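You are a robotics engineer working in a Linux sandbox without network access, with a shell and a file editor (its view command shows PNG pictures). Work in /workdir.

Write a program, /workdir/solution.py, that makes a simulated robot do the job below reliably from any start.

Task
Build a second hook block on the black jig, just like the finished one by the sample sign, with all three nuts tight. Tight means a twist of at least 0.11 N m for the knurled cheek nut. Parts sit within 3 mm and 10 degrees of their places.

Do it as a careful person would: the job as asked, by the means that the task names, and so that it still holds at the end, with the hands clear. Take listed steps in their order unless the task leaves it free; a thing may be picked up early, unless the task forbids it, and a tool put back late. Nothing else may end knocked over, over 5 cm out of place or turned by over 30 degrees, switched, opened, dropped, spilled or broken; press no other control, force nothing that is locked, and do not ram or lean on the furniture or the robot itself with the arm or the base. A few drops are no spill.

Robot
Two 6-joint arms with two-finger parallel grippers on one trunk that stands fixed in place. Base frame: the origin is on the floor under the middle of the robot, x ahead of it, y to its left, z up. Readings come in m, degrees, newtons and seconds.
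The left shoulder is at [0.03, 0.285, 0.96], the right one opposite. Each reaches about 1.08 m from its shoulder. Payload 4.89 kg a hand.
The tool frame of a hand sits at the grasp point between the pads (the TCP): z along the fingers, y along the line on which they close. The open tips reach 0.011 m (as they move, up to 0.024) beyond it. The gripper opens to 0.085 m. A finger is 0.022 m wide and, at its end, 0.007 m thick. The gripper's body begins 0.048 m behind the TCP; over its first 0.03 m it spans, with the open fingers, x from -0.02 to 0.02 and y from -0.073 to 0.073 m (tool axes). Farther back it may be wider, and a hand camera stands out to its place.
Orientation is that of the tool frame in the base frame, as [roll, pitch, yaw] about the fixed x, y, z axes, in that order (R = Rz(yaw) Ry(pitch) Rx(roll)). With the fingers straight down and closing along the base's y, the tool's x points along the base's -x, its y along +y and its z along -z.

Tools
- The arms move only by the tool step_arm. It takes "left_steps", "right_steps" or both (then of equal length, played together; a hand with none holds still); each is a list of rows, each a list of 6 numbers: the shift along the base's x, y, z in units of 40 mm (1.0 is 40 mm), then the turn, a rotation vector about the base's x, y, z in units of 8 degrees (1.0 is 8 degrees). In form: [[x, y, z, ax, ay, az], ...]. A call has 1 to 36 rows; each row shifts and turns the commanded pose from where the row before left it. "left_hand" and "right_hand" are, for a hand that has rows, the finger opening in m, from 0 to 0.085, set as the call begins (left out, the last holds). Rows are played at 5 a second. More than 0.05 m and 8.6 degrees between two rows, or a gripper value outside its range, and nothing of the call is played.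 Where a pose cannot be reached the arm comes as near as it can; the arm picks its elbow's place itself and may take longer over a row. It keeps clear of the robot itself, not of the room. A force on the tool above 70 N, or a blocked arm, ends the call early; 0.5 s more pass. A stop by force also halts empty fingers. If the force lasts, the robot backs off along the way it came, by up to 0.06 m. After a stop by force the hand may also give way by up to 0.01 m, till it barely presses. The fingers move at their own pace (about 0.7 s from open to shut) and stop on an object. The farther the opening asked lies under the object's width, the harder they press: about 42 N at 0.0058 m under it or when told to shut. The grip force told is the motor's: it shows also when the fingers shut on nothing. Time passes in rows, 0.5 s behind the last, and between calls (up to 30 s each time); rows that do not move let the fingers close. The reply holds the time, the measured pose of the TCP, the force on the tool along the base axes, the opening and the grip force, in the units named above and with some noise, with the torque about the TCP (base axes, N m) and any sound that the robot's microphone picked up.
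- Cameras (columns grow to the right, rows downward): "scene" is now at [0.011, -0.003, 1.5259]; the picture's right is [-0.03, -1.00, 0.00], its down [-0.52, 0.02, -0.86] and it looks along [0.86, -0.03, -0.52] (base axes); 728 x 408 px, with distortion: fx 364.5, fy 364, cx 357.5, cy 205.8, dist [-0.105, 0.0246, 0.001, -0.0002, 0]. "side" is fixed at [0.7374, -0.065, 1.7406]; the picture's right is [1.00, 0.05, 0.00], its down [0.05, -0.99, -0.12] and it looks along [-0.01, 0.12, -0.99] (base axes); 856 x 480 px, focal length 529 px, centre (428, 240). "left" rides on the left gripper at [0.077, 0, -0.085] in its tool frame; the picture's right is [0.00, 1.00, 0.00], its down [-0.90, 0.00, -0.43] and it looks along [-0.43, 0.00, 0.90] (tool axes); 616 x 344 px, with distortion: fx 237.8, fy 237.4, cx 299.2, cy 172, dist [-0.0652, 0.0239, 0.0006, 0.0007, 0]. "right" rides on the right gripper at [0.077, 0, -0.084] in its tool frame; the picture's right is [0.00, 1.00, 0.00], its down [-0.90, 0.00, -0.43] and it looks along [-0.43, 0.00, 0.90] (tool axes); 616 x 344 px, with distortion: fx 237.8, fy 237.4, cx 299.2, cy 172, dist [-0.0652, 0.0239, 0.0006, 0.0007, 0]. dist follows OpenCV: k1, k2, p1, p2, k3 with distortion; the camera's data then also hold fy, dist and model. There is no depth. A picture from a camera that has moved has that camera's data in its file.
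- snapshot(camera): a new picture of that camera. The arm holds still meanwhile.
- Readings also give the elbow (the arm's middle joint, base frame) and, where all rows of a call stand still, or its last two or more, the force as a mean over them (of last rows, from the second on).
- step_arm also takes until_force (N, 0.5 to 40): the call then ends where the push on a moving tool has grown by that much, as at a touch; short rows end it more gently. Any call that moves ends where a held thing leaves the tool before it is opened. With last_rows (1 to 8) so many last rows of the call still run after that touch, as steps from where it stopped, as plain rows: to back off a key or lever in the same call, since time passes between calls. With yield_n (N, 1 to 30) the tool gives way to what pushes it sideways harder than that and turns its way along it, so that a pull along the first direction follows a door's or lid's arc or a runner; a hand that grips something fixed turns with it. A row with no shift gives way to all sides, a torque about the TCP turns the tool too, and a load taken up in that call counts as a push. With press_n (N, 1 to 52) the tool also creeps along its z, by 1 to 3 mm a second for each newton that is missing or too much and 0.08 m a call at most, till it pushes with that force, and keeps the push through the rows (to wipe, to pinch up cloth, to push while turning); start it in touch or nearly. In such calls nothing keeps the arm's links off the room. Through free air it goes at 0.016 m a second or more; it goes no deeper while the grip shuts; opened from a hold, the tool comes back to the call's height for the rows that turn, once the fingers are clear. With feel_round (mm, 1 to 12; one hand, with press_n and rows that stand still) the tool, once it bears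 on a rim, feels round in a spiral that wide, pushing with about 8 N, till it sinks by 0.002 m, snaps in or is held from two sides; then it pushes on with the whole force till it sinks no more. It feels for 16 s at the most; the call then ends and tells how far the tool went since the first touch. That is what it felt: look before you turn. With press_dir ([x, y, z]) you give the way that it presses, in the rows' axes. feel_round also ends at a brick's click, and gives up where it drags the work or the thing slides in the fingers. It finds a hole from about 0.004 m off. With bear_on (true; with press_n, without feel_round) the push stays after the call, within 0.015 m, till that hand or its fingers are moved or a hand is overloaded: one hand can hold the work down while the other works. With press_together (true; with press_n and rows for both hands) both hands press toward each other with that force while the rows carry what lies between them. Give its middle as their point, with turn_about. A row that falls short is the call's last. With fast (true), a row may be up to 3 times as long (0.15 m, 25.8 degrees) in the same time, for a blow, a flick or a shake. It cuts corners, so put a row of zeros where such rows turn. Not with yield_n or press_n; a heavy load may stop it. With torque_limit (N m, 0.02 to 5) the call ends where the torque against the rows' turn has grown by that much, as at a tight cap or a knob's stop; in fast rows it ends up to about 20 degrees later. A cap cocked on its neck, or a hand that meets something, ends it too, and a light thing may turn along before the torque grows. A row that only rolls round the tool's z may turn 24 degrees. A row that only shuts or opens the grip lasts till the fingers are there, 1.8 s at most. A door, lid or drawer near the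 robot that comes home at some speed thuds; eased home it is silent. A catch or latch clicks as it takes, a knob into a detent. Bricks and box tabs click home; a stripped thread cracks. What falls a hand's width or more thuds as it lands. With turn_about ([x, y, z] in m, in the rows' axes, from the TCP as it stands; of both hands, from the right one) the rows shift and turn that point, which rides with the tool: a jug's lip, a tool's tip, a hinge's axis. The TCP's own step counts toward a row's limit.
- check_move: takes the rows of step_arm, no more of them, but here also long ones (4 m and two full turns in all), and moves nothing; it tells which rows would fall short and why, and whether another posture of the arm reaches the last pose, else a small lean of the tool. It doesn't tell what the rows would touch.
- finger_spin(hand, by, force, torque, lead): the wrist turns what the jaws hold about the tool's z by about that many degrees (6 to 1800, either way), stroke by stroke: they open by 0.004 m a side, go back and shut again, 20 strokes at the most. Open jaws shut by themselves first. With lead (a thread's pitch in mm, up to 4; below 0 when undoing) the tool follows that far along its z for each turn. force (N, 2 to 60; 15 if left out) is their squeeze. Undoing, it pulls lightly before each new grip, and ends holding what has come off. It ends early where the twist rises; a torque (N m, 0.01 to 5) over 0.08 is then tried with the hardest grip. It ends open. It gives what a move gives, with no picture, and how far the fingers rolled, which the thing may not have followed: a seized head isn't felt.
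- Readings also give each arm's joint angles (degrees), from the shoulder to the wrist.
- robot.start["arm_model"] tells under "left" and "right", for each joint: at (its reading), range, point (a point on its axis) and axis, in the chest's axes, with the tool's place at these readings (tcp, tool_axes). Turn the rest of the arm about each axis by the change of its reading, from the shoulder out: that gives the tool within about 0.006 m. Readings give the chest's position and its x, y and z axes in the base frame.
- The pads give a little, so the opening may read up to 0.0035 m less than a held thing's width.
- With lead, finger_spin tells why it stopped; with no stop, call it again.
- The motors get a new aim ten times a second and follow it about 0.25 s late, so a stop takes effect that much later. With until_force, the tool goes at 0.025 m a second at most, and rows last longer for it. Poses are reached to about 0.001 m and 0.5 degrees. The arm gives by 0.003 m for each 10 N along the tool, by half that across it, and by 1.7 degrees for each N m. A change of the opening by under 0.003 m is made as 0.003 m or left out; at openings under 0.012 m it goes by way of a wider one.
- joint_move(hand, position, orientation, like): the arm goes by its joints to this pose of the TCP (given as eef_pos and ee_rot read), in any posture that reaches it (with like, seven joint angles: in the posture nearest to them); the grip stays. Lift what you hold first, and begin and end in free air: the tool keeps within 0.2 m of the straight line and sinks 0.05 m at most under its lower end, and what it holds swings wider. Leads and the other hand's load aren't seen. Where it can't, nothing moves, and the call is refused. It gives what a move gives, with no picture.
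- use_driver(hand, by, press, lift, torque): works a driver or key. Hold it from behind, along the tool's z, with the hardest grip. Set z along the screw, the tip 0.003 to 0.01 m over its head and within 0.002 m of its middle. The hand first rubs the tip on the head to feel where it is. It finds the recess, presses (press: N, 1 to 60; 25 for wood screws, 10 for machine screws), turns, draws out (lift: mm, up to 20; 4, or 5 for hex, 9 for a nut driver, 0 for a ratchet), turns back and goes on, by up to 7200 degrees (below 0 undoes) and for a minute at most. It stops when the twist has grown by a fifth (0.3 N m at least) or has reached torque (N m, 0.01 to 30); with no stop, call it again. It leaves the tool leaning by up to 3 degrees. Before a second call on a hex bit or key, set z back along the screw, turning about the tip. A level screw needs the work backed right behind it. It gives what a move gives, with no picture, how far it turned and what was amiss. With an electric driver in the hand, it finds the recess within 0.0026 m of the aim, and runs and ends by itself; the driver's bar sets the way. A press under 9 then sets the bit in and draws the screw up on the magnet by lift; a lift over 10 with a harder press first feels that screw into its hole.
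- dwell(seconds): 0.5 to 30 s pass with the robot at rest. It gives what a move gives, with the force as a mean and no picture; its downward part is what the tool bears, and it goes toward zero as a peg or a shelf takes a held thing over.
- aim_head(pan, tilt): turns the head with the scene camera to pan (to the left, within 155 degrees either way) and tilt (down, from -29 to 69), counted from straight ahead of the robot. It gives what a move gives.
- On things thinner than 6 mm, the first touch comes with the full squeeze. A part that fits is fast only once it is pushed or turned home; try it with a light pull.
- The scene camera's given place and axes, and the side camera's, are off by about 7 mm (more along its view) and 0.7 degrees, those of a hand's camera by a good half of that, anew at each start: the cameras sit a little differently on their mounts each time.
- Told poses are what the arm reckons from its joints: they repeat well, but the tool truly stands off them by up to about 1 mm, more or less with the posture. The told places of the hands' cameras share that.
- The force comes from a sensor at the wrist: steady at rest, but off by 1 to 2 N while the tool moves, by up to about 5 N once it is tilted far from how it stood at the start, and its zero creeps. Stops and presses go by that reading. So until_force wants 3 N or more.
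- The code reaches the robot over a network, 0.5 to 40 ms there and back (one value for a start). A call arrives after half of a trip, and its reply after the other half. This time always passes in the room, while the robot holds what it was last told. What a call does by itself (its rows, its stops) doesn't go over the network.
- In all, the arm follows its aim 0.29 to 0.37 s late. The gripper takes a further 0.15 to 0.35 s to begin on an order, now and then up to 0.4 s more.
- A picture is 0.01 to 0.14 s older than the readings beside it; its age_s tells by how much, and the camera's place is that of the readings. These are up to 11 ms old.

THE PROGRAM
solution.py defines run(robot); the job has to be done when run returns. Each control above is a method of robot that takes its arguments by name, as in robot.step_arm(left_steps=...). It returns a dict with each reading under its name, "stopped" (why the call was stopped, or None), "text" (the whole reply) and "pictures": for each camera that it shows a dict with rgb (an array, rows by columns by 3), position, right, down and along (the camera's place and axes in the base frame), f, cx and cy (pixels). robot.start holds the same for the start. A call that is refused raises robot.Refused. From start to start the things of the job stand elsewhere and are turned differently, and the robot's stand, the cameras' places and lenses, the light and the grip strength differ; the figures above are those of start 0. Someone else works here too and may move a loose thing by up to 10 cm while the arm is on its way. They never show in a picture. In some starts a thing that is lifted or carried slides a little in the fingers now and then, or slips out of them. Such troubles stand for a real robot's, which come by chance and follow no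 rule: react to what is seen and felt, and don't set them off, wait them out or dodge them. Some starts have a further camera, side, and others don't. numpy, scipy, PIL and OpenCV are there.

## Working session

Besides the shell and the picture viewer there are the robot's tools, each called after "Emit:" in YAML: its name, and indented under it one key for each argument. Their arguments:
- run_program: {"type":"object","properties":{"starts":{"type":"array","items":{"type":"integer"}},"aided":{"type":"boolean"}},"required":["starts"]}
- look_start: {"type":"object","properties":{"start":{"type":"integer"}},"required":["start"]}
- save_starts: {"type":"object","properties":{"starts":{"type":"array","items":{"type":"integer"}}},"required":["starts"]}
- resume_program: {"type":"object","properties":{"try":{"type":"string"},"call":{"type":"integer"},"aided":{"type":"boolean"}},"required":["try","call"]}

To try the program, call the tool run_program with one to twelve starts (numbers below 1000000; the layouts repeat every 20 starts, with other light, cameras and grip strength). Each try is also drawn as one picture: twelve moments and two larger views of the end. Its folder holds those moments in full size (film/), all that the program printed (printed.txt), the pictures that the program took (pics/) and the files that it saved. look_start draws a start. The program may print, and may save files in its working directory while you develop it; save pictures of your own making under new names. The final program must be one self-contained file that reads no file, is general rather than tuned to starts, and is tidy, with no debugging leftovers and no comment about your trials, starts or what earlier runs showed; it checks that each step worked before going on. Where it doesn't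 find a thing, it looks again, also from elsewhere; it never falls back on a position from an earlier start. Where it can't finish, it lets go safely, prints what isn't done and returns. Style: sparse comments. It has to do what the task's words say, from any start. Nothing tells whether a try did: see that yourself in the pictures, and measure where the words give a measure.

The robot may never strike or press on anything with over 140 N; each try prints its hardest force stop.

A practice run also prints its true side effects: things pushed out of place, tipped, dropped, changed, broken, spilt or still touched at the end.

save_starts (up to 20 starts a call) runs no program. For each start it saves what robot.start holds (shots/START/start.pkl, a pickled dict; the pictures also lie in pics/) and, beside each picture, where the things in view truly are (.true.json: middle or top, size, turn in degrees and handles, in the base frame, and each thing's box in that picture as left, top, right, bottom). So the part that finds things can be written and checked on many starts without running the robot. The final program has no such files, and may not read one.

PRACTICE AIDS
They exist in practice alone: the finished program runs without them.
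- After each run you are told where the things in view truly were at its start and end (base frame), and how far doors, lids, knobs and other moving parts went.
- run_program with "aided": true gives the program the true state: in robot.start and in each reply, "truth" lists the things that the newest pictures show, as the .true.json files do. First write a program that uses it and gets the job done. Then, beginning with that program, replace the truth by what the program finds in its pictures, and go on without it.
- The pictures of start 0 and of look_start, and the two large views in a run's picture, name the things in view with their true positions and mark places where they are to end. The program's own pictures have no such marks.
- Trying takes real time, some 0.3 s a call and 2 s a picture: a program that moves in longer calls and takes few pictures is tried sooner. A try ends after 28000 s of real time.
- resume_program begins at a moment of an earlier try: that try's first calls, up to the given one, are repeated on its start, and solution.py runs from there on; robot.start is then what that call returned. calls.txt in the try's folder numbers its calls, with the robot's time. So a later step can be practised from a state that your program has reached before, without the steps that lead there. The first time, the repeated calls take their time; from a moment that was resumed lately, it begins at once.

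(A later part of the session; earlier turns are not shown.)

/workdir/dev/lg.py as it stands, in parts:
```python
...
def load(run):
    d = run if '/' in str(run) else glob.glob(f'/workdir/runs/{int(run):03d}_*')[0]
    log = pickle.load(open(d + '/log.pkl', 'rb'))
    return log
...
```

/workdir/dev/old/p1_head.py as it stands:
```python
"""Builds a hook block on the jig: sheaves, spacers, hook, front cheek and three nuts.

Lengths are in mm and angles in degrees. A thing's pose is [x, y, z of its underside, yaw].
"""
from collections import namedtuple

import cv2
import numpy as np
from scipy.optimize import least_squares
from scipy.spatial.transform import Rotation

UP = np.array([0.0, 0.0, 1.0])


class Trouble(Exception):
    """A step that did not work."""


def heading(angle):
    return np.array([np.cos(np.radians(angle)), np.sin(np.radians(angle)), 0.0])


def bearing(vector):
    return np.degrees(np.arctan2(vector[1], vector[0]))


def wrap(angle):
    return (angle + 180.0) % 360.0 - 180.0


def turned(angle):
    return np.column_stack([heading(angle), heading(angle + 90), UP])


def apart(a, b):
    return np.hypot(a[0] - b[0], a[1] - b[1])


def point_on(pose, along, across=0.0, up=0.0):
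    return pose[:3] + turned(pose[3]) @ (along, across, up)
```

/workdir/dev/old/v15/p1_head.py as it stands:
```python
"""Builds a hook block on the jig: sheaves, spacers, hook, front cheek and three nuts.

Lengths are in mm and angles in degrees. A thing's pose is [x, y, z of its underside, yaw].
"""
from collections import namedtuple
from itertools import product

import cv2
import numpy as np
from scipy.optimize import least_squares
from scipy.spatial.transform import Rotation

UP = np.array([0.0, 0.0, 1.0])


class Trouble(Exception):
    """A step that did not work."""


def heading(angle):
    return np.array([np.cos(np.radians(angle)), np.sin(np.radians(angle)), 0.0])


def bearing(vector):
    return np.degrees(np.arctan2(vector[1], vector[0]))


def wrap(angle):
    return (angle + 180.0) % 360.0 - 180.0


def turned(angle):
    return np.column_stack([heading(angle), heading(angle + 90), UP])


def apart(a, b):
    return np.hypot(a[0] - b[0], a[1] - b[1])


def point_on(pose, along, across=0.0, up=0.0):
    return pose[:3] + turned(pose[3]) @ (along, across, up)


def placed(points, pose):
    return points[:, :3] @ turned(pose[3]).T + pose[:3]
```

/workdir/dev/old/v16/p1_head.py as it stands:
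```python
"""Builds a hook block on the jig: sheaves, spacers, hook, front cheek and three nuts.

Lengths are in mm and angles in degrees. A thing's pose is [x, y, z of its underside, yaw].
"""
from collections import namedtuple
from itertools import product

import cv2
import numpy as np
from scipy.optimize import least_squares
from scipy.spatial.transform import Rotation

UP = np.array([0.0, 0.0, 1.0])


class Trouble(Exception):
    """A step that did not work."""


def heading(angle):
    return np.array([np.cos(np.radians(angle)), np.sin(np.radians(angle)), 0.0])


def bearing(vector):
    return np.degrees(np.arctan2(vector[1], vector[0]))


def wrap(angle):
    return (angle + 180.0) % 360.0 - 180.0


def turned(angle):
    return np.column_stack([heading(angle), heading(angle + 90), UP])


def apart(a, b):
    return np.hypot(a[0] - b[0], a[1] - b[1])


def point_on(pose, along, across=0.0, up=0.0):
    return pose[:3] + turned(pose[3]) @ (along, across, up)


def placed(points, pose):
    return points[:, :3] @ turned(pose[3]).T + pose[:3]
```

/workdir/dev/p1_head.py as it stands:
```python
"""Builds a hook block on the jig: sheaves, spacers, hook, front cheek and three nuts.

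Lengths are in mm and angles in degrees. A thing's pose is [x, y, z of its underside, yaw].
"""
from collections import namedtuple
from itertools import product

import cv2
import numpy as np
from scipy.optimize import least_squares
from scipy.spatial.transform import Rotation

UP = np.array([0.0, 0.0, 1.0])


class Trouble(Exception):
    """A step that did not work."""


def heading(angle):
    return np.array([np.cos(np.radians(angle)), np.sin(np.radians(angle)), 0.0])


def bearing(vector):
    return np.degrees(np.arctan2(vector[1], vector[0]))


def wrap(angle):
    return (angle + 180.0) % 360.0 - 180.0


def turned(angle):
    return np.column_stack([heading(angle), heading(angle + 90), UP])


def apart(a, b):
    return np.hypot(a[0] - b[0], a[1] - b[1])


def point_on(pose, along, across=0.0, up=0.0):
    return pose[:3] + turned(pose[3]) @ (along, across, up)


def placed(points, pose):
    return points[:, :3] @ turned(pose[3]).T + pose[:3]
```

Emit:
run_program:
  starts: [60,61,80,81,64,66,68,74,75,76,77,79]

```text
start 60: the program ran to its end; ended at 1246 s after 714 calls; force stops 0; side effects: none; picture: runs/019_start60/film.png
truly, at the start (base frame, m): small cream sheave middle [0.853, 0.284, 0.772], turned -164.0 degrees; large teal sheave middle [0.905, 0.078, 0.772], turned 29.0 degrees; hook spacer middle [0.801, 0.146, 0.764], turned -151.0 degrees; red hook middle [0.733, 0.145, 0.764], turned 73.0 degrees; hook spacer middle [0.822, 0.185, 0.764], turned -27.0 degrees; front cheek middle [0.784, -0.004, 0.77], turned -73.0 degrees; knurled cheek nut middle [0.874, -0.188, 0.765], turned -73.0 degrees; knurled cheek nut middle [0.769, -0.205, 0.765], turned 35.0 degrees; knurled cheek nut middle [0.76, -0.282,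 0.765], turned -33.0 degrees; finished hook block middle [0.855, -0.309, 0.779], turned -90.0 degrees; sample sign middle [0.925, -0.305, 0.773], turned -90.0 degrees; cheek rest middle [0.785, -0.008, 0.764], turned -73.0 degrees; pinned back cheek middle [0.88, -0.066, 0.793], turned -90.0 degrees; iron assembly jig middle [0.88, -0.066, 0.769], turned -90.0 degrees; broken mainspring middle [0.981, -0.228, 0.764], turned -90.0 degrees
truly, at the end (base frame, m): small cream sheave middle [0.881, -0.017, 0.788], turned 165.0 degrees; large teal sheave middle [0.88, -0.063, 0.788], turned -2.0 degrees; hook spacer middle [0.879, -0.117, 0.78], turned 179.0 degrees; red hook middle [0.88, -0.138, 0.787], turned -89.0 degrees; hook spacer middle [0.879, -0.117, 0.796], turned 12.0 degrees; front cheek middle [0.88, -0.065, 0.801], turned -91.0 degrees; knurled cheek nut middle [0.874, -0.188, 0.765], turned -73.0 degrees; knurled cheek nut middle [0.88, -0.063, 0.808], turned 34.0 degrees; knurled cheek nut middle [0.881, -0.017, 0.808], turned -19.0 degrees
truly, parts that move: zero button slides from 0 (shut) to 3 (open) mm: -0 at the start, -0 to -0 on the way, -0 at the end; tachometer spindle turns from 0 (shut) to 360 (open) degrees: -0 at the start, -0 to -0 on the way, -0 at the end; tachometer pointer turns from 0 (shut) to 270 (open) degrees: 0 at the start, 0 to 0 on the way, 0 at the end; kitchen scale tare button slides from 0 (shut) to 2 (open) mm: -0 at the start, -0 to -0 on the way, -0 at the end; smooth black clockwork motor winding square turns from 0 (shut) to -360 (open) degrees: 0 at the start, 0 to 0 on the way, 0 at the end; smooth black clockwork motor drive shaft turns from 0 (shut) to 360 (open) degrees: 0 at the start, 0 to 0 on the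 way, 0 at the end; smooth black motor brake lever turns from 0 (shut) to -22 (open) degrees: 0 at the start, 0 to 0 on the way, 0 at the end; smooth black motor reversing lever turns from 0 (shut) to -20 (open) degrees: 0 at the start, 0 to 0 on the way, 0 at the end
[265] stopped in row 3 (right hand): the held thing left the tool; the comma
middle nut 0.308
[301] the arm fell short
[331] stopped in row 3 (right hand): the held thing left the tool; the comma
middle nut 0.298
wide end nut 0.188
[532] the arm fell short
[560] stopped in row 3 (right hand): the held thing left the tool; the comma
[586] stopped in row 3 (right hand): the held thing left the tool; the comma
wide end nut 0.181
[641] the arm fell short
[664] stopped in row 3 (right hand): the held thing left the tool; the comma
[689] stopped in row 3 (right hand): the held thing left the tool; the comma
[711] stopped in row 3 (right hand): the held thing left the tool; the comma
Not finished: stopped in row 3 (right hand): the held thing left the tool; the commanded pose is now the measured one; hook end nut not fitted; wide end nut not tight
cpu 58.6

start 61: the program ran to its end; ended at 909 s after 503 calls; force stops 0; side effects: none; picture: runs/019_start61/film.png
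truly, at the start (base frame, m): small cream sheave middle [0.802, 0.266, 0.772], turned 156.0 degrees; large teal sheave middle [0.942, 0.249, 0.772], turned -145.0 degrees; hook spacer middle [0.764, 0.067, 0.764], turned 101.0 degrees; red hook middle [0.768, 0.201, 0.764], turned 91.0 degrees; hook spacer middle [0.882, 0.147, 0.764], turned -32.0 degrees; front cheek middle [0.848, 0.024, 0.77], turned -82.0 degrees; knurled cheek nut middle [0.778, -0.071, 0.765], turned -93.0 degrees; knurled cheek nut middle [0.864, -0.112, 0.765], turned 128.0 degrees; knurled cheek nut middle [0.816, -0.309, 0.765], turned -43.0 degrees
truly, at the end (base frame, m): small cream sheave middle [0.931, 0.031, 0.788], turned 130.0 degrees; large teal sheave middle [0.931, -0.015, 0.788], turned -177.0 degrees; hook spacer middle [0.931, -0.069, 0.78], turned 100.0 degrees; red hook middle [0.931, -0.09, 0.787], turned -90.0 degrees; hook spacer middle [0.931, -0.069, 0.796], turned -62.0 degrees; front cheek middle [0.931, -0.017, 0.801], turned -90.0 degrees; knurled cheek nut middle [0.931, -0.015, 0.808], turned 50.0 degrees; knurled cheek nut middle [0.864, -0.112, 0.765], turned 128.0 degrees; knurled cheek nut middle [0.816, -0.309, 0.765], turned -43.0 degrees
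truly, parts that move: zero button slides from 0 (shut) to 3 (open) mm: -0 at the start, -0 to -0 on the way, -0 at the end; tachometer spindle turns from 0 (shut) to 360 (open) degrees: -0 at the start, -0 to -0 on the way, -0 at the end; tachometer pointer turns from 0 (shut) to 270 (open) degrees: 0 at the start, 0 to 0 on the way, 0 at the end; kitchen scale tare button slides from 0 (shut) to 2 (open) mm: -0 at the start, -0 to -0 on the way, -0 at the end; electric motor reversing lever turns from 0 (shut) to 28 (open) degrees: 0 at the start, 0 to 0 on the way, 0 at the end; outer terminal nut turns from 0 (shut) to 360 (open) degrees: -0 at the start, -0 to -0 on the way, -0 at the end; inner terminal nut turns from 0 (shut) to 360 (open) degrees: -0 at the start, -0 to -0 on the way, -0 at the end; smooth black clockwork motor winding square turns from 0 (shut) to -360 (open) degrees: 0 at the start, 0 to 0 on the way, 0 at the end
[56] the cream sheave has been moved
[130] the spacer has slid in the fingers
[372] stopped in row 3 (right hand): the held thing left the tool; the comma
[390] stopped in row 3 (right hand): the held thing left the tool; the comma
[415] stopped in row 3 (right hand): the held thing left the tool; the comma
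[440] stopped in row 4 (right hand): the held thing left the tool; the comma
[469] the arm fell short
[497] stopped in row 1 (right hand): the held thing left the tool; the comma
[500] the arm fell short
Not finished: the arm fell short; wide end nut not fitted; hook end nut not fitted; middle nut not tight
cpu 81.1

start 80: the program ran to its end; ended at 1095 s after 575 calls; force stops 0; side effects: none; picture: runs/019_start80/film.png
truly, at the start (base frame, m): small cream sheave middle [0.853, 0.284, 0.772], turned -164.0 degrees; large teal sheave middle [0.905, 0.078, 0.772], turned 29.0 degrees; hook spacer middle [0.801, 0.146, 0.764], turned -151.0 degrees; red hook middle [0.733, 0.145, 0.764], turned 73.0 degrees; hook spacer middle [0.822, 0.185, 0.764], turned -27.0 degrees; front cheek middle [0.784, -0.004, 0.77], turned -73.0 degrees; knurled cheek nut middle [0.874, -0.188, 0.765], turned -73.0 degrees; knurled cheek nut middle [0.769, -0.205, 0.765], turned 35.0 degrees; knurled cheek nut middle [0.76, -0.282, 0.765], turned -33.0 degrees; finished hook block middle [0.855, -0.309, 0.779], turned -90.0 degrees; sample sign middle [0.925, -0.305, 0.773], turned -90.0 degrees; pinned back cheek middle [0.88, -0.066, 0.793], turned -90.0 degrees; cheek rest middle [0.785, -0.008, 0.764], turned -73.0 degrees; iron assembly jig middle [0.88, -0.066, 0.769], turned -90.0 degrees; broken mainspring middle [0.981, -0.228, 0.764], turned -90.0 degrees; kitchen scale tare button middle [0.984, -0.39, 0.779], slid to -0.0 (shut 0.0, open 0.002)
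truly, at the end (base frame, m): small cream sheave middle [0.881, -0.017, 0.788], turned -164.0 degrees; large teal sheave middle [0.88, -0.064, 0.788], turned -1.0 degrees; hook spacer middle [0.879, -0.117, 0.78], turned 179.0 degrees; red hook middle [0.88, -0.138, 0.788], turned -88.0 degrees; hook spacer middle [0.879, -0.117, 0.796], turned 18.0 degrees; front cheek middle [0.88, -0.065, 0.801], turned -91.0 degrees; knurled cheek nut middle [0.879, -0.117, 0.807], turned -176.0 degrees; knurled cheek nut middle [0.88, -0.063, 0.808], turned 34.0 degrees; knurled cheek nut middle [0.881, -0.017, 0.808], turned -18.0 degrees
truly, parts that move: kitchen scale tare button slides from 0 (shut) to 2 (open) mm: -0 at the start, -0 to -0 on the way, -0 at the end; zero button slides from 0 (shut) to 3 (open) mm: -0 at the start, -0 to -0 on the way, -0 at the end; tachometer spindle turns from 0 (shut) to 360 (open) degrees: -0 at the start, -0 to -0 on the way, -0 at the end; tachometer pointer turns from 0 (shut) to 270 (open) degrees: 0 at the start, 0 to 0 on the way, 0 at the end; smooth black motor brake lever turns from 0 (shut) to -22 (open) degrees: 0 at the start, 0 to 0 on the way, 0 at the end; electric motor reversing lever turns from 0 (shut) to 28 (open) degrees: 0 at the start, 0 to 0 on the way, 0 at the end; outer terminal nut turns from 0 (shut) to 360 (open) degrees: -0 at the start, -0 to -0 on the way, -0 at the end; inner terminal nut turns from 0 (shut) to 360 (open) degrees: -0 at the start, -0 to -0 on the way, -0 at the end
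[246] stopped in row 3 (right hand): the held thing left the tool; the comma
middle nut 0.212
wide end nut 0.227
hook end nut 0.202
middle nut 0.233
wide end nut 0.207
The hook block is built and its three nuts are tight.
cpu 54.0

start 81: the program ran to its end; ended at 1017 s after 534 calls; force stops 0; side effects: none; picture: runs/019_start81/film.png
truly, at the start (base frame, m): small cream sheave middle [0.802, 0.266, 0.772], turned 156.0 degrees; large teal sheave middle [0.942, 0.249, 0.772], turned -145.0 degrees; hook spacer middle [0.764, 0.067, 0.764], turned 101.0 degrees; red hook middle [0.768, 0.201, 0.764], turned 91.0 degrees; hook spacer middle [0.882, 0.147, 0.764], turned -32.0 degrees; front cheek middle [0.848, 0.024, 0.77], turned -82.0 degrees; knurled cheek nut middle [0.778, -0.071, 0.765], turned -93.0 degrees; knurled cheek nut middle [0.864, -0.112, 0.765], turned 128.0 degrees; knurled cheek nut middle [0.816, -0.309, 0.765], turned -43.0 degrees; finished hook block middle [0.905, -0.259, 0.779], turned -90.0 degrees
truly, at the end (base frame, m): small cream sheave middle [0.929, 0.032, 0.788], turned 140.0 degrees; large teal sheave middle [0.93, -0.013, 0.788], turned -174.0 degrees; hook spacer middle [0.93, -0.067, 0.78], turned 99.0 degrees; red hook middle [0.931, -0.089, 0.787], turned -88.0 degrees; hook spacer middle [0.93, -0.068, 0.796], turned -64.0 degrees; front cheek middle [0.93, -0.016, 0.801], turned -90.0 degrees; knurled cheek nut middle [0.93, -0.014, 0.808], turned -92.0 degrees; knurled cheek nut middle [0.864, -0.112, 0.765], turned 128.0 degrees; knurled cheek nut middle [0.816, -0.309, 0.765], turned -43.0 degrees
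truly, parts that move: zero button slides from 0 (shut) to 3 (open) mm: -0 at the start, -0 to -0 on the way, -0 at the end; tachometer spindle turns from 0 (shut) to 360 (open) degrees: -0 at the start, -0 to -0 on the way, -0 at the end; tachometer pointer turns from 0 (shut) to 270 (open) degrees: 0 at the start, 0 to 0 on the way, 0 at the end; kitchen scale tare button slides from 0 (shut) to 2 (open) mm: -0 at the start, -0 to -0 on the way, -0 at the end; electric motor reversing lever turns from 0 (shut) to 28 (open) degrees: 0 at the start, 0 to 0 on the way, 0 at the end; smooth black clockwork motor winding square turns from 0 (shut) to -360 (open) degrees: 0 at the start, 0 to 0 on the way, 0 at the end; smooth black clockwork motor drive shaft turns from 0 (shut) to 360 (open) degrees: 0 at the start, 0 to 0 on the way, 0 at the end
[44] the bench was not felt where it was seen
[78] the cream sheave is not where it was seen
[387] stopped in row 3 (right hand): the held thing left the tool; the comma
[406] stopped in row 3 (right hand): the held thing left the tool; the comma
[428] stopped in row 3 (right hand): the held thing left the tool; the comma
[458] stopped in row 4 (right hand): the held thing left the tool; the comma
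[484] stopped in row 4 (right hand): the held thing left the tool; the comma
[504] stopped in row 3 (right hand): the held thing left the tool; the comma
[531] stopped in row 3 (right hand): the held thing left the tool; the comma
Not finished: stopped in row 3 (right hand): the held thing left the tool; the commanded pose is now the measured one; wide end nut not fitted; hook end nut not fitted; middle nut not tight
cpu 84.5

start 64: the program ran to its end; ended at 1159 s after 625 calls; force stops 0; side effects: none; picture: runs/019_start64/film.png
truly, at the start (base frame, m): small cream sheave middle [0.646, 0.134, 0.772], turned -58.0 degrees; large teal sheave middle [0.811, 0.083, 0.772], turned 150.0 degrees; hook spacer middle [0.769, 0.009, 0.764], turned 123.0 degrees; red hook middle [0.841, 0.189, 0.764], turned -101.0 degrees; hook spacer middle [0.866, 0.132, 0.764], turned 5.0 degrees; front cheek middle [0.63, 0.028, 0.77], turned -134.0 degrees; knurled cheek nut middle [0.542, -0.06, 0.765], turned -112.0 degrees; knurled cheek nut middle [0.437, -0.082, 0.765], turned 133.0 degrees; knurled cheek nut middle [0.393, -0.208, 0.765], turned -141.0 degrees; sample sign middle [0.545, -0.269, 0.773], turned -135.0 degrees; broken mainspring middle [0.639, -0.254, 0.764], turned -135.0 degrees; kitchen scale tare button middle [0.526, -0.37, 0.779], slid to -0.0 (shut 0.0, open 0.002); kitchen scale middle [0.626, -0.392, 0.769], turned -135.0 degrees; finished hook block middle [0.492, -0.222, 0.779], turned -135.0 degrees; zero button middle [0.746, -0.244, 0.783], slid to -0.0 (shut 0.0, open 0.003); hand tachometer middle [0.763, -0.233, 0.772], turned 33.0 degrees
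truly, at the end (base frame, m): small cream sheave middle [0.717, -0.034, 0.788], turned -44.0 degrees; large teal sheave middle [0.684, -0.066, 0.788], turned 178.0 degrees; hook spacer middle [0.645, -0.103, 0.78], turned 121.0 degrees; red hook middle [0.63, -0.118, 0.788], turned -136.0 degrees; hook spacer middle [0.645, -0.103, 0.796], turned 52.0 degrees; front cheek middle [0.682, -0.067, 0.801], turned -137.0 degrees; knurled cheek nut middle [0.684, -0.066, 0.808], turned -112.0 degrees; knurled cheek nut middle [0.645, -0.103, 0.807], turned 4.0 degrees; knurled cheek nut middle [0.717, -0.034, 0.807], turned 67.0 degrees; kitchen scale tare button middle [0.526, -0.37, 0.779], slid to -0.0 (shut 0.0, open 0.002); sample sign middle [0.545, -0.269, 0.773], turned -135.0 degrees; finished hook block middle [0.492, -0.222, 0.779], turned -135.0 degrees; kitchen scale middle [0.626, -0.392, 0.769], turned -135.0 degrees; broken mainspring middle [0.639, -0.254, 0.764], turned -135.0 degrees; zero button middle [0.746, -0.244, 0.783], slid to -0.0 (shut 0.0, open 0.003); hand tachometer middle [0.763, -0.233, 0.772], turned 33.0 degrees
truly, parts that move: kitchen scale tare button slides from 0 (shut) to 2 (open) mm: -0 at the start, -0 to -0 on the way, -0 at the end; zero button slides from 0 (shut) to 3 (open) mm: -0 at the start, -0 to -0 on the way, -0 at the end; tachometer spindle turns from 0 (shut) to 360 (open) degrees: -0 at the start, -0 to -0 on the way, -0 at the end; tachometer pointer turns from 0 (shut) to 270 (open) degrees: 0 at the start, 0 to 0 on the way, 0 at the end
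middle nut 0.229
wide end nut 0.202
hook end nut 0.219
middle nut 0.212
[496] stopped in row 3 (left hand): the held thing left the tool; the comman
[513] stopped in row 3 (left hand): the held thing left the tool; the comman
[550] stopped in row 1 (left hand): the held thing left the tool; the comman
[578] stopped in row 1 (left hand): the held thing left the tool; the comman
wide end nut 0.21
The hook block is built and its three nuts are tight.
cpu 51.3

start 66: the program ran to its end; ended at 1035 s after 545 calls; force stops 0; side effects: none; picture: runs/019_start66/film.png
truly, at the start (base frame, m): small cream sheave middle [0.877, 0.018, 0.772], turned -78.0 degrees; large teal sheave middle [0.9, 0.103, 0.772], turned -102.0 degrees; hook spacer middle [0.633, -0.228, 0.764], turned -106.0 degrees; red hook middle [0.775, 0.104, 0.764], turned 60.0 degrees; hook spacer middle [0.853, 0.149, 0.764], turned 142.0 degrees; front cheek middle [0.66, 0.017, 0.77], turned -124.0 degrees; knurled cheek nut middle [0.628, -0.1, 0.765], turned -114.0 degrees; knurled cheek nut middle [0.531, -0.16, 0.765], turned -141.0 degrees; knurled cheek nut middle [0.459, -0.146, 0.765], turned 5.0 degrees; cheek rest middle [0.658, 0.014, 0.764], turned -124.0 degrees; finished hook block middle [0.528, -0.257, 0.779], turned -135.0 degrees; kitchen scale tare button middle [0.562, -0.406, 0.779], slid to -0.0 (shut 0.0, open 0.002); sample sign middle [0.58, -0.304, 0.773], turned -135.0 degrees; pinned back cheek middle [0.717, -0.103, 0.793], turned -135.0 degrees; broken mainspring middle [0.674, -0.289, 0.764], turned -135.0 degrees; iron assembly jig middle [0.717, -0.103, 0.769], turned -135.0 degrees
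truly, at the end (base frame, m): small cream sheave middle [0.751, -0.069, 0.788], turned -93.0 degrees; large teal sheave middle [0.719, -0.101, 0.788], turned -88.0 degrees; hook spacer middle [0.68, -0.139, 0.78], turned -107.0 degrees; red hook middle [0.666, -0.154, 0.788], turned -134.0 degrees; hook spacer middle [0.68, -0.139, 0.796], turned -174.0 degrees; front cheek middle [0.717, -0.102, 0.801], turned -136.0 degrees; knurled cheek nut middle [0.752, -0.069, 0.808], turned -114.0 degrees; knurled cheek nut middle [0.68, -0.139, 0.807], turned 179.0 degrees; knurled cheek nut middle [0.719, -0.101, 0.808], turned 4.0 degrees; kitchen scale tare button middle [0.562, -0.406, 0.779], slid to -0.0 (shut 0.0, open 0.002); finished hook block middle [0.528, -0.257, 0.779], turned -135.0 degrees; sample sign middle [0.58, -0.304, 0.773], turned -135.0 degrees; kitchen scale middle [0.661, -0.428, 0.769], turned -135.0 degrees; broken mainspring middle [0.674, -0.289, 0.764], turned -135.0 degrees; zero button middle [0.782, -0.279, 0.783], slid to -0.0 (shut 0.0, open 0.003)
truly, parts that move: kitchen scale tare button slides from 0 (shut) to 2 (open) mm: -0 at the start, -0 to -0 on the way, -0 at the end; zero button slides from 0 (shut) to 3 (open) mm: -0 at the start, -0 to -0 on the way, -0 at the end; tachometer spindle turns from 0 (shut) to 360 (open) degrees: -0 at the start, -0 to -0 on the way, -0 at the end; tachometer pointer turns from 0 (shut) to 270 (open) degrees: 0 at the start, 0 to 0 on the way, 0 at the end
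[267] stopped in row 1 (right hand): the held thing left the tool; the comma
middle nut 0.209
wide end nut 0.21
hook end nut 0.205
middle nut 0.227
wide end nut 0.212
The hook block is built and its three nuts are tight.
cpu 54.4

start 68: the program ran to its end; ended at 1310 s after 750 calls; force stops 0; side effects: none; picture: runs/019_start68/film.png
truly, at the start (base frame, m): small cream sheave middle [0.794, 0.216, 0.772], turned 170.0 degrees; large teal sheave middle [0.747, 0.143, 0.772], turned 127.0 degrees; hook spacer middle [0.877, 0.174, 0.764], turned 123.0 degrees; red hook middle [0.69, 0.291, 0.764], turned -109.0 degrees; hook spacer middle [0.735, 0.21, 0.764], turned -135.0 degrees; front cheek middle [0.749, -0.003, 0.77], turned -85.0 degrees; knurled cheek nut middle [0.724, -0.104, 0.765], turned 177.0 degrees; knurled cheek nut middle [0.692, -0.174, 0.765], turned -52.0 degrees; knurled cheek nut middle [0.669, -0.238, 0.765], turned -39.0 degrees; finished hook block middle [0.805, -0.259, 0.779], turned -90.0 degrees; sample sign middle [0.875, -0.255, 0.773], turned -90.0 degrees; cheek rest middle [0.75, -0.007, 0.764], turned -85.0 degrees; pinned back cheek middle [0.83, -0.016, 0.793], turned -90.0 degrees; iron assembly jig middle [0.83, -0.016, 0.769], turned -90.0 degrees; kitchen scale tare button middle [0.934, -0.34, 0.779], slid to -0.0 (shut 0.0, open 0.002); broken mainspring middle [0.931, -0.178, 0.764], turned -90.0 degrees
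truly, at the end (base frame, m): small cream sheave middle [0.831, 0.032, 0.788], turned 169.0 degrees; large teal sheave middle [0.83, -0.014, 0.788], turned 81.0 degrees; hook spacer middle [0.829, -0.068, 0.78], turned 93.0 degrees; red hook middle [0.831, -0.089, 0.788], turned -86.0 degrees; hook spacer middle [0.829, -0.068, 0.796], turned 147.0 degrees; front cheek middle [0.83, -0.016, 0.801], turned -91.0 degrees; knurled cheek nut middle [0.831, 0.032, 0.807], turned 13.0 degrees; knurled cheek nut middle [0.83, -0.014, 0.807], turned -178.0 degrees; knurled cheek nut middle [0.669, -0.238, 0.765], turned -39.0 degrees
truly, parts that move: kitchen scale tare button slides from 0 (shut) to 2 (open) mm: -0 at the start, -0 to -0 on the way, -0 at the end; zero button slides from 0 (shut) to 3 (open) mm: -0 at the start, -0 to -0 on the way, -0 at the end; tachometer spindle turns from 0 (shut) to 360 (open) degrees: -0 at the start, -0 to -0 on the way, -0 at the end; tachometer pointer turns from 0 (shut) to 270 (open) degrees: 0 at the start, 0 to 0 on the way, 0 at the end; smooth black motor reversing lever turns from 0 (shut) to -20 (open) degrees: 0 at the start, 0 to 0 on the way, 0 at the end; electric motor reversing lever turns from 0 (shut) to 28 (open) degrees: 0 at the start, 0 to 0 on the way, 0 at the end; smooth black clockwork motor winding square turns from 0 (shut) to -360 (open) degrees: 0 at the start, 0 to 0 on the way, 0 at the end
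[198] the front cheek does not go onto its pin
[257] stopped in row 7 (right hand): the held thing left the tool; the comma
[367] stopped in row 4 (right hand): the held thing left the tool; the comma
middle nut 0.207
[504] stopped in row 4 (left hand): the held thing left the tool; the comman
[558] stopped in row 3 (left hand): the held thing left the tool; the comman
[585] stopped in row 4 (left hand): the held thing left the tool; the comman
[636] stopped in row 4 (left hand): the held thing left the tool; the comman
[682] stopped in row 4 (left hand): the held thing left the tool; the comman
[714] stopped in row 4 (left hand): the held thing left the tool; the comman
[747] stopped in row 4 (left hand): the held thing left the tool; the comman
Not finished: stopped in row 4 (left hand): the held thing left the tool; the commanded pose is now the measured one; hook end nut not fitted; wide end nut not tight
cpu 78.9

start 74: the program ran to its end; ended at 1456 s after 795 calls; force stops 0; side effects: none; picture: runs/019_start74/film.png
truly, at the start (base frame, m): small cream sheave middle [0.706, 0.159, 0.772], turned -155.0 degrees; large teal sheave middle [0.914, 0.155, 0.772], turned 170.0 degrees; hook spacer middle [0.807, 0.238, 0.764], turned -132.0 degrees; red hook middle [0.871, 0.08, 0.764], turned 143.0 degrees; hook spacer middle [0.802, 0.063, 0.764], turned 1.0 degrees; front cheek middle [0.612, 0.003, 0.77], turned -131.0 degrees; knurled cheek nut middle [0.499, -0.018, 0.765], turned -140.0 degrees; knurled cheek nut middle [0.551, 0.018, 0.765], turned 177.0 degrees; knurled cheek nut middle [0.477, -0.132, 0.765], turned -10.0 degrees; finished hook block middle [0.528, -0.187, 0.779], turned -135.0 degrees; sample sign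 middle [0.58, -0.233, 0.773], turned -135.0 degrees; kitchen scale tare button middle [0.561, -0.335, 0.779], slid to -0.0 (shut 0.0, open 0.002); broken mainspring middle [0.674, -0.219, 0.764], turned -135.0 degrees; cheek rest middle [0.609, 0.0, 0.764], turned -131.0 degrees; pinned back cheek middle [0.717, -0.033, 0.793], turned -135.0 degrees; iron assembly jig middle [0.717, -0.033, 0.769], turned -135.0 degrees
truly, at the end (base frame, m): small cream sheave middle [0.752, 0.002, 0.788], turned -152.0 degrees; large teal sheave middle [0.719, -0.03, 0.788], turned -175.0 degrees; hook spacer middle [0.681, -0.068, 0.78], turned -130.0 degrees; red hook middle [0.667, -0.083, 0.788], turned -133.0 degrees; hook spacer middle [0.681, -0.068, 0.796], turned 62.0 degrees; front cheek middle [0.718, -0.032, 0.801], turned -136.0 degrees; knurled cheek nut middle [0.719, -0.03, 0.808], turned -141.0 degrees; knurled cheek nut middle [0.752, 0.002, 0.808], turned 176.0 degrees; knurled cheek nut middle [0.68, -0.068, 0.807], turned -56.0 degrees; kitchen scale tare button middle [0.561, -0.335, 0.779], slid to -0.0 (shut 0.0, open 0.002); sample sign middle [0.58, -0.233, 0.773], turned -135.0 degrees; finished hook block middle [0.528, -0.187, 0.779], turned -135.0 degrees; kitchen scale middle [0.661, -0.357, 0.769], turned -135.0 degrees; broken mainspring middle [0.674, -0.219, 0.764], turned -135.0 degrees
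truly, parts that move: kitchen scale tare button slides from 0 (shut) to 2 (open) mm: -0 at the start, -0 to -0 on the way, -0 at the end; zero button slides from 0 (shut) to 3 (open) mm: -0 at the start, -0 to -0 on the way, -0 at the end; tachometer spindle turns from 0 (shut) to 360 (open) degrees: -0 at the start, -0 to -0 on the way, -0 at the end; tachometer pointer turns from 0 (shut) to 270 (open) degrees: 0 at the start, 0 to 0 on the way, 0 at the end
[121] stopped in row 6 (left hand): the held thing left the tool; the comman
[287] stopped in row 4 (left hand): the held thing left the tool; the comman
[316] stopped in row 4 (left hand): the held thing left the tool; the comman
[348] stopped in row 4 (left hand): the held thing left the tool; the comman
middle nut 0.217
wide end nut 0.22
[569] stopped in row 4 (left hand): the held thing left the tool; the comman
hook end nut 0.214
[623] stopped in row 4 (left hand): the held thing left the tool; the comman
[648] stopped in row 4 (left hand): the held thing left the tool; the comman
[675] stopped in row 4 (left hand): the held thing left the tool; the comman
[704] stopped in row 4 (left hand): the held thing left the tool; the comman
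[733] stopped in row 4 (left hand): the held thing left the tool; the comman
[760] stopped in row 4 (left hand): the held thing left the tool; the comman
[792] stopped in row 4 (left hand): the held thing left the tool; the comman
Not finished: stopped in row 4 (left hand): the held thing left the tool; the commanded pose is now the measured one; middle nut not tight
cpu 77.6

start 75: the program ran to its end; ended at 1182 s after 677 calls; force stops 0; side effects: none; picture: runs/019_start75/film.png
truly, at the start (base frame, m): small cream sheave middle [0.736, 0.135, 0.772], turned 132.0 degrees; large teal sheave middle [0.789, 0.258, 0.772], turned -166.0 degrees; hook spacer middle [0.567, -0.057, 0.764], turned 66.0 degrees; red hook middle [0.69, 0.194, 0.764], turned 105.0 degrees; hook spacer middle [0.85, 0.299, 0.764], turned -140.0 degrees; front cheek middle [0.587, 0.11, 0.77], turned -130.0 degrees; knurled cheek nut middle [0.471, 0.0, 0.765], turned 93.0 degrees; knurled cheek nut middle [0.595, -0.095, 0.765], turned -138.0 degrees; knurled cheek nut middle [0.406, -0.089, 0.765], turned 32.0 degrees; sample sign middle [0.544, -0.198, 0.773], turned -135.0 degrees; finished hook block middle [0.492, -0.151, 0.779], turned -135.0 degrees; broken mainspring middle [0.639, -0.183, 0.764], turned -135.0 degrees; zero button middle [0.746, -0.174, 0.783], slid to -0.0 (shut 0.0, open 0.003); kitchen scale tare button middle [0.526, -0.3, 0.779], slid to -0.0 (shut 0.0, open 0.002); kitchen scale middle [0.626, -0.322, 0.769], turned -135.0 degrees; pinned back cheek middle [0.682, 0.003, 0.793], turned -135.0 degrees
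truly, at the end (base frame, m): small cream sheave middle [0.716, 0.038, 0.788], turned 133.0 degrees; large teal sheave middle [0.683, 0.005, 0.788], turned -151.0 degrees; hook spacer middle [0.645, -0.033, 0.78], turned 65.0 degrees; red hook middle [0.63, -0.048, 0.788], turned -135.0 degrees; hook spacer middle [0.645, -0.033, 0.796], turned -97.0 degrees; front cheek middle [0.682, 0.004, 0.801], turned -135.0 degrees; knurled cheek nut middle [0.683, 0.005, 0.807], turned -38.0 degrees; knurled cheek nut middle [0.645, -0.033, 0.807], turned 90.0 degrees; knurled cheek nut middle [0.716, 0.038, 0.807], turned -118.0 degrees; kitchen scale tare button middle [0.526, -0.3, 0.779], slid to -0.0 (shut 0.0, open 0.002); kitchen scale middle [0.626, -0.322, 0.769], turned -135.0 degrees; sample sign middle [0.544, -0.198, 0.773], turned -135.0 degrees; finished hook block middle [0.492, -0.151, 0.779], turned -135.0 degrees; broken mainspring middle [0.639, -0.183, 0.764], turned -135.0 degrees; cheek rest middle [0.585, 0.107, 0.764], turned -130.0 degrees; zero button middle [0.746, -0.174, 0.783], slid to -0.0 (shut 0.0, open 0.003)
truly, parts that move: zero button slides from 0 (shut) to 3 (open) mm: -0 at the start, -0 to -0 on the way, -0 at the end; kitchen scale tare button slides from 0 (shut) to 2 (open) mm: -0 at the start, -0 to -0 on the way, -0 at the end; tachometer spindle turns from 0 (shut) to 360 (open) degrees: -0 at the start, -0 to -0 on the way, -0 at the end; tachometer pointer turns from 0 (shut) to 270 (open) degrees: 0 at the start, 0 to 0 on the way, 0 at the end; smooth black clockwork motor winding square turns from 0 (shut) to -360 (open) degrees: 0 at the start, 0 to 0 on the way, 0 at the end; electric motor reversing lever turns from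 0 (shut) to 28 (open) degrees: 0 at the start, 0 to 0 on the way, 0 at the end
[267] stopped in row 3 (left hand): the held thing left the tool; the comman
middle nut 0.214
wide end nut 0.202
hook end nut 0.212
[511] stopped in row 2 (left hand): the held thing left the tool; the comman
[534] stopped in row 3 (left hand): the held thing left the tool; the comman
middle nut 0.218
[585] stopped in row 3 (left hand): the held thing left the tool; the comman
[608] stopped in row 3 (left hand): the held thing left the tool; the comman
[639] stopped in row 3 (left hand): the held thing left the tool; the comman
wide end nut 0.241
The hook block is built and its three nuts are tight.
cpu 58.8

start 76: the program ran to its end; ended at 622 s after 321 calls; force stops 0; side effects: none; picture: runs/019_start76/film.png
truly, at the start (base frame, m): small cream sheave middle [0.88, 0.007, 0.772], turned 48.0 degrees; large teal sheave middle [0.95, 0.089, 0.772], turned -82.0 degrees; hook spacer middle [0.626, -0.044, 0.764], turned -3.0 degrees; red hook middle [0.828, 0.188, 0.764], turned 51.0 degrees; hook spacer middle [0.832, 0.1, 0.764], turned 176.0 degrees; front cheek middle [0.69, 0.03, 0.77], turned -119.0 degrees; knurled cheek nut middle [0.612, -0.1, 0.765], turned 54.0 degrees; knurled cheek nut middle [0.579, -0.07, 0.765], turned -146.0 degrees; knurled cheek nut middle [0.523, -0.132, 0.765], turned -35.0 degrees; kitchen scale middle [0.697, -0.392, 0.769], turned -135.0 degrees; kitchen scale tare button middle [0.597, -0.371, 0.779], slid to -0.0 (shut 0.0, open 0.002); broken mainspring middle [0.709, -0.254, 0.764], turned -135.0 degrees; zero button middle [0.817, -0.244, 0.783], slid to -0.0 (shut 0.0, open 0.003); sample sign middle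 [0.615, -0.269, 0.773], turned -135.0 degrees; hand tachometer middle [0.834, -0.233, 0.772], turned 33.0 degrees; cheek rest middle [0.688, 0.026, 0.764], turned -119.0 degrees
truly, at the end (base frame, m): small cream sheave middle [0.786, -0.035, 0.788], turned 62.0 degrees; large teal sheave middle [0.753, -0.067, 0.788], turned -52.0 degrees; hook spacer middle [0.716, -0.105, 0.78], turned -1.0 degrees; red hook middle [0.701, -0.12, 0.787], turned -135.0 degrees; hook spacer middle [0.715, -0.106, 0.797], turned -140.0 degrees; front cheek middle [0.711, 0.034, 0.768], turned -157.0 degrees; knurled cheek nut middle [0.612, -0.1, 0.765], turned 54.0 degrees; knurled cheek nut middle [0.579, -0.07, 0.765], turned -146.0 degrees; knurled cheek nut middle [0.523, -0.132, 0.765], turned -35.0 degrees; kitchen scale tare button middle [0.597, -0.371, 0.779], slid to -0.0 (shut 0.0, open 0.002); finished hook block middle [0.563, -0.222, 0.779], turned -135.0 degrees; sample sign middle [0.615, -0.269, 0.773], turned -135.0 degrees; kitchen scale middle [0.697, -0.392, 0.769], turned -135.0 degrees; broken mainspring middle [0.709, -0.254, 0.764], turned -135.0 degrees
truly, parts that move: kitchen scale tare button slides from 0 (shut) to 2 (open) mm: -0 at the start, -0 to -0 on the way, -0 at the end; zero button slides from 0 (shut) to 3 (open) mm: -0 at the start, -0 to -0 on the way, -0 at the end; tachometer spindle turns from 0 (shut) to 360 (open) degrees: -0 at the start, -0 to -0 on the way, -0 at the end; tachometer pointer turns from 0 (shut) to 270 (open) degrees: 0 at the start, 0 to 0 on the way, 0 at the end; smooth black clockwork motor winding square turns from 0 (shut) to -360 (open) degrees: 0 at the start, 0 to 0 on the way, 0 at the end
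[168] stopped in row 6 (right hand): the held thing left the tool; the comma
[188] the front cheek is out of reach
[209] the front cheek is out of reach
[237] the front cheek was not found
[264] the bench was not felt where it was seen
[292] the front cheek was not found
[319] the front cheek was not found
Not finished: the front cheek was not found; front cheek not fitted; middle nut not fitted; wide end nut not fitted; hook end nut not fitted
cpu 113.3

start 77: the program ran to its end; ended at 1106 s after 638 calls; force stops 0; side effects: none; picture: runs/019_start77/film.png
truly, at the start (base frame, m): small cream sheave middle [0.569, 0.021, 0.772], turned -21.0 degrees; large teal sheave middle [0.895, 0.315, 0.772], turned 110.0 degrees; hook spacer middle [0.713, 0.33, 0.764], turned 163.0 degrees; red hook middle [0.743, 0.216, 0.764], turned -98.0 degrees; hook spacer middle [0.765, 0.151, 0.764], turned -122.0 degrees; front cheek middle [0.6, 0.19, 0.77], turned -129.0 degrees; knurled cheek nut middle [0.53, 0.101, 0.765], turned -154.0 degrees; knurled cheek nut middle [0.504, 0.061, 0.765], turned -141.0 degrees; knurled cheek nut middle [0.428, 0.029, 0.765], turned -82.0 degrees; kitchen scale tare button middle [0.526, -0.229, 0.779], slid to -0.0 (shut 0.0, open 0.002); sample sign middle [0.544, -0.127, 0.773], turned -135.0 degrees; finished hook block middle [0.492, -0.081, 0.779], turned -135.0 degrees; broken mainspring middle [0.639, -0.113, 0.764], turned -135.0 degrees; kitchen scale middle [0.626, -0.251, 0.769], turned -135.0 degrees; zero button middle [0.746, -0.103, 0.783], slid to -0.0 (shut 0.0, open 0.003); hand tachometer middle [0.763, -0.092, 0.772], turned 33.0 degrees
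truly, at the end (base frame, m): small cream sheave middle [0.717, 0.108, 0.788], turned -22.0 degrees; large teal sheave middle [0.684, 0.076, 0.788], turned 110.0 degrees; hook spacer middle [0.645, 0.038, 0.78], turned 169.0 degrees; red hook middle [0.63, 0.023, 0.788], turned -135.0 degrees; hook spacer middle [0.645, 0.038, 0.796], turned -80.0 degrees; front cheek middle [0.682, 0.075, 0.801], turned -136.0 degrees; knurled cheek nut middle [0.717, 0.108, 0.807], turned 69.0 degrees; knurled cheek nut middle [0.684, 0.076, 0.808], turned -142.0 degrees; knurled cheek nut middle [0.645, 0.038, 0.807], turned 147.0 degrees; kitchen scale tare button middle [0.526, -0.229, 0.779], slid to -0.0 (shut 0.0, open 0.002); kitchen scale middle [0.626, -0.251, 0.769], turned -135.0 degrees; cheek rest middle [0.598, 0.187, 0.764], turned -129.0 degrees; sample sign middle [0.544, -0.127, 0.773], turned -135.0 degrees; finished hook block middle [0.492, -0.081, 0.779], turned -135.0 degrees; broken mainspring middle [0.639, -0.113, 0.764], turned -135.0 degrees
truly, parts that move: kitchen scale tare button slides from 0 (shut) to 2 (open) mm: -0 at the start, -0 to -0 on the way, -0 at the end; zero button slides from 0 (shut) to 3 (open) mm: -0 at the start, -0 to -0 on the way, -0 at the end; tachometer spindle turns from 0 (shut) to 360 (open) degrees: -0 at the start, -0 to -0 on the way, -0 at the end; tachometer pointer turns from 0 (shut) to 270 (open) degrees: 0 at the start, 0 to 0 on the way, 0 at the end; smooth black clockwork motor winding square turns from 0 (shut) to -360 (open) degrees: 0 at the start, 0 to 0 on the way, 0 at the end; electric motor reversing lever turns from 0 (shut) to 28 (open) degrees: 0 at the start, 0 to 0 on the way, 0 at the end
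[255] stopped in row 3 (left hand): the held thing left the tool; the comman
[271] stopped in row 3 (left hand): the held thing left the tool; the comman
[302] stopped in row 3 (left hand): the held thing left the tool; the comman
middle nut 0.237
wide end nut 0.249
hook end nut 0.206
middle nut 0.21
[593] stopped in row 2 (left hand): the held thing left the tool; the comman
wide end nut 0.214
The hook block is built and its three nuts are tight.
cpu 58.0

start 79: the program ran to its end; ended at 914 s after 500 calls; force stops 0; side effects: none; picture: runs/019_start79/film.png
truly, at the start (base frame, m): small cream sheave middle [0.563, -0.003, 0.772], turned -86.0 degrees; large teal sheave middle [0.822, 0.232, 0.772], turned 36.0 degrees; hook spacer middle [0.897, 0.223, 0.764], turned 88.0 degrees; red hook middle [0.726, 0.137, 0.764], turned -54.0 degrees; hook spacer middle [0.531, 0.041, 0.764], turned -98.0 degrees; front cheek middle [0.625, 0.089, 0.77], turned -148.0 degrees; knurled cheek nut middle [0.551, 0.104, 0.765], turned 175.0 degrees; knurled cheek nut middle [0.62, -0.117, 0.765], turned 17.0 degrees; knurled cheek nut middle [0.474, -0.067, 0.765], turned 36.0 degrees; finished hook block middle [0.492, -0.151, 0.779], turned -135.0 degrees; sample sign middle [0.544, -0.198, 0.773], turned -135.0 degrees; kitchen scale tare button middle [0.526, -0.3, 0.779], slid to -0.0 (shut 0.0, open 0.002); broken mainspring middle [0.639, -0.183, 0.764], turned -135.0 degrees; kitchen scale middle [0.626, -0.322, 0.769], turned -135.0 degrees; cheek rest middle [0.622, 0.087, 0.764], turned -148.0 degrees; zero button middle [0.746, -0.174, 0.783], slid to -0.0 (shut 0.0, open 0.003)
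truly, at the end (base frame, m): small cream sheave middle [0.716, 0.038, 0.788], turned -86.0 degrees; large teal sheave middle [0.683, 0.005, 0.788], turned 50.0 degrees; hook spacer middle [0.645, -0.033, 0.796], turned 130.0 degrees; red hook middle [0.63, -0.047, 0.788], turned -136.0 degrees; hook spacer middle [0.645, -0.033, 0.78], turned -95.0 degrees; front cheek middle [0.682, 0.005, 0.801], turned -135.0 degrees; knurled cheek nut middle [0.716, 0.038, 0.807], turned 48.0 degrees; knurled cheek nut middle [0.645, -0.033, 0.807], turned -112.0 degrees; knurled cheek nut middle [0.683, 0.005, 0.807], turned -91.0 degrees; kitchen scale tare button middle [0.526, -0.3, 0.779], slid to -0.0 (shut 0.0, open 0.002); kitchen scale middle [0.626, -0.322, 0.769], turned -135.0 degrees; sample sign middle [0.544, -0.198, 0.773], turned -135.0 degrees; finished hook block middle [0.492, -0.151, 0.779], turned -135.0 degrees; broken mainspring middle [0.639, -0.183, 0.764], turned -135.0 degrees; cheek rest middle [0.621, 0.087, 0.764], turned -148.0 degrees; zero button middle [0.746, -0.174, 0.783], slid to -0.0 (shut 0.0, open 0.003)
truly, parts that move: kitchen scale tare button slides from 0 (shut) to 2 (open) mm: -0 at the start, -0 to -0 on the way, -0 at the end; zero button slides from 0 (shut) to 3 (open) mm: -0 at the start, -0 to -0 on the way, -0 at the end; tachometer spindle turns from 0 (shut) to 360 (open) degrees: -0 at the start, -0 to -0 on the way, -0 at the end; tachometer pointer turns from 0 (shut) to 270 (open) degrees: 0 at the start, 0 to 0 on the way, 0 at the end; smooth black clockwork motor winding square turns from 0 (shut) to -360 (open) degrees: 0 at the start, 0 to 0 on the way, 0 at the end; electric motor reversing lever turns from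 0 (shut) to 28 (open) degrees: 0 at the start, 0 to 0 on the way, 0 at the end
middle nut 0.253
wide end nut 0.204
hook end nut 0.209
middle nut 0.205
wide end nut 0.203
The hook block is built and its three nuts are tight.
cpu 46.9
```

```bash
cd /workdir; cat > /tmp/b.py <<'E'
import sys; sys.path.insert(0,'/workdir/dev')
from off import *
log=load(sys.argv[1])
for i in range(int(sys.argv[2]),int(sys.argv[3])+1):
    n,k,o=log[i]
    if n!='step_arm': print(i,n); continue
    a='left' if 'left_steps' in k else 'right'; rows=np.array(k[a+'_steps'])
    print(i,len(rows),(rows.sum(0)*[40,40,40,8,8,8]).round(1),{x[-7:]:(b if not isinstance(b,list) else '') for x,b in k.items() if 'steps' not in x},np.round(np.array(o[a+'_eef_pos'])*1000,1),round(o[a+'_width']*1000,1),o[a+'_grip_force'],o[a+'_wrist_force'],o[a+'_wrist_torque'][2],(o['stopped'] or '')[:50])
E
cp /tmp/b.py dev/calls.py; python3 dev/calls.py runs/019_start74 268 290; python3 dev/calls.py runs/019_start74 612 624
```

```text
268 1 [0. 0. 0. 0. 0. 0.] {} [719.3 -30.4 845.2] 12.2 0.2 [0.5, 0.8, 0.3] 0.01 
269 15 [  0.   0. -14.   0.   0.   0.] {'l_force': 4} [719.7 -30.5 836.9] 12.2 0.0 [0.7, 0.9, 1.4] 0.01 stopped in row 14 (left hand): the force on the to
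270 3 [ 0.   0.  -0.   0.   0.  -7.5] {'press_n': 24, 'ess_dir': ''} [719.7 -31.3 836.6] 12.2 0.2 [-3.5, 3.1, 22.7] 0.07 
271 3 [ 0.   0.  -0.   0.   0.  -7.5] {'press_n': np.int64(24), 'ess_dir': ''} [719.8 -31.6 836.5] 12.5 0.9 [-1.1, 0.8, 23.8] 0.0 
272 3 [ 0.   0.  -0.   0.   0.  -7.5] {'press_n': np.int64(24), 'ess_dir': ''} [720.  -32.1 836.5] 12.5 0.9 [-1.2, 0.3, 23.6] 0.14 
273 3 [ 0.   0.  -0.   0.   0.  -7.5] {'press_n': np.int64(26), 'ess_dir': ''} [719.8 -32.5 836.5] 12.5 2.0 [-1.7, -1.5, 25.4] 0.14 
274 3 [ 0.   0.  -0.   0.   0.  -7.5] {'press_n': np.int64(28), 'ess_dir': ''} [719.5 -33.2 836.5] 12.5 1.7 [-2.5, -2.2, 27.6] 0.14 
275 3 [ 0.   0.  -0.   0.   0.  -7.5] {'press_n': np.int64(30), 'ess_dir': ''} [719.1 -33.8 836.5] 12.8 2.2 [-4.7, -3.5, 30.1] 0.18 
276 1 [0. 0. 0. 0. 0. 0.] {} [719.1 -33.8 836.5] 12.8 1.7 [-4.7, -3.1, 30.0] 0.17 
277 1 [0. 0. 0. 0. 0. 0.] {} [719.1 -33.7 836.5] 12.8 1.6 [-4.4, -3.4, 29.5] 0.16 
278 3 [ 0.   0.  -0.   0.   0.  -7.5] {'press_n': np.int64(32), 'ess_dir': ''} [718.9 -34.7 836.3] 13.1 2.5 [-5.4, -4.4, 32.1] 0.19 
279 1 [0. 0. 0. 0. 0. 0.] {} [718.9 -34.7 836.3] 13.1 2.4 [-5.2, -4.5, 31.7] 0.18 
280 1 [0. 0. 0. 0. 0. 0.] {} [718.9 -34.6 836.3] 13.1 2.9 [-5.8, -4.5, 31.3] 0.17 
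281 3 [ 0.   0.  -0.   0.   0.  -7.5] {'press_n': np.int64(34), 'ess_dir': ''} [718.3 -34.5 836.6] 13.1 2.7 [-7.0, -6.4, 33.7] 0.25 
282 1 [0. 0. 0. 0. 0. 0.] {} [718.3 -34.5 836.6] 13.1 2.5 [-6.9, -6.6, 33.6] 0.23 
283 1 [0. 0. 0. 0. 0. 0.] {} [718.2 -34.4 836.6] 13.1 2.1 [-7.1, -5.9, 34.0] 0.21 
284 3 [ 0.   0.  -0.   0.   0.  -7.5] {'press_n': np.int64(36), 'ess_dir': ''} [717.5 -35.5 836.3] 13.4 3.6 [-9.2, -7.5, 36.0] 0.31 
285 1 [0. 0. 0. 0. 0. 0.] {} [717.5 -35.4 836.3] 13.4 3.2 [-9.1, -7.3, 35.7] 0.28 
286 1 [0. 0. 0. 0. 0. 0.] {} [717.5 -35.4 836.3] 13.4 3.2 [-8.9, -7.2, 36.1] 0.26 
287 4 [ 0.  0. 18.  0.  0.  0.] {} [718.3 -31.1 836.8] 12.2 0.5 [-0.5, -0.5, 2.4] 0.02 stopped in row 4 (left hand): the held thing left 
288 snapshot
289 3 [0.  0.  9.5 0.  0.  0. ] {} [718.4 -30.9 845.8] 12.2 0.0 [0.6, 0.8, 0.0] -0.01 
290 16 [-288.4  410.9  174.2    0.1   -0.2  -67.7] {} [ 430.   379.5 1019.7] 12.2 0.0 [0.9, 0.4, -0.1] 0.0 
612 1 [0. 0. 0. 0. 0. 0.] {} [720.3 -33.4 836.6] 12.8 2.1 [-1.4, -5.0, 27.6] 0.17 
613 1 [0. 0. 0. 0. 0. 0.] {} [720.3 -33.4 836.6] 12.8 1.8 [-1.4, -5.2, 27.4] 0.16 
614 3 [ 0.   0.  -0.   0.   0.  -7.5] {'press_n': np.int64(30), 'ess_dir': ''} [720.1 -33.9 836.6] 12.8 2.6 [-4.5, -6.6, 29.6] 0.19 
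615 1 [0. 0. 0. 0. 0. 0.] {} [720.2 -33.9 836.6] 12.8 2.1 [-4.4, -6.3, 29.8] 0.19 
616 1 [0. 0. 0. 0. 0. 0.] {} [720.2 -33.9 836.6] 12.8 2.4 [-4.6, -6.1, 29.7] 0.19 
617 3 [ 0.   0.  -0.   0.   0.  -7.5] {'press_n': np.int64(32), 'ess_dir': ''} [719.6 -34.5 836.6] 12.8 2.3 [-4.8, -8.6, 31.8] 0.24 
618 1 [0. 0. 0. 0. 0. 0.] {} [719.5 -34.5 836.6] 12.8 3.0 [-4.8, -8.6, 30.8] 0.18 
619 1 [0. 0. 0. 0. 0. 0.] {} [719.5 -34.5 836.6] 12.8 2.5 [-5.5, -8.3, 31.7] 0.2 
620 3 [ 0.   0.  -0.   0.   0.  -7.5] {'press_n': np.int64(34), 'ess_dir': ''} [719.1 -35.  836.4] 13.4 3.1 [-7.5, -7.4, 35.1] 0.26 
621 1 [0. 0. 0. 0. 0. 0.] {} [719.1 -35.  836.4] 13.4 3.3 [-7.6, -7.8, 33.7] 0.26 
622 1 [0. 0. 0. 0. 0. 0.] {} [719.1 -35.  836.4] 13.4 3.5 [-7.5, -7.5, 33.6] 0.25 
623 4 [ 0.  0. 18.  0.  0.  0.] {} [720.  -30.3 836.8] 12.2 0.2 [0.7, 1.5, 0.4] -0.02 stopped in row 4 (left hand): the held thing left 
624 snapshot
```

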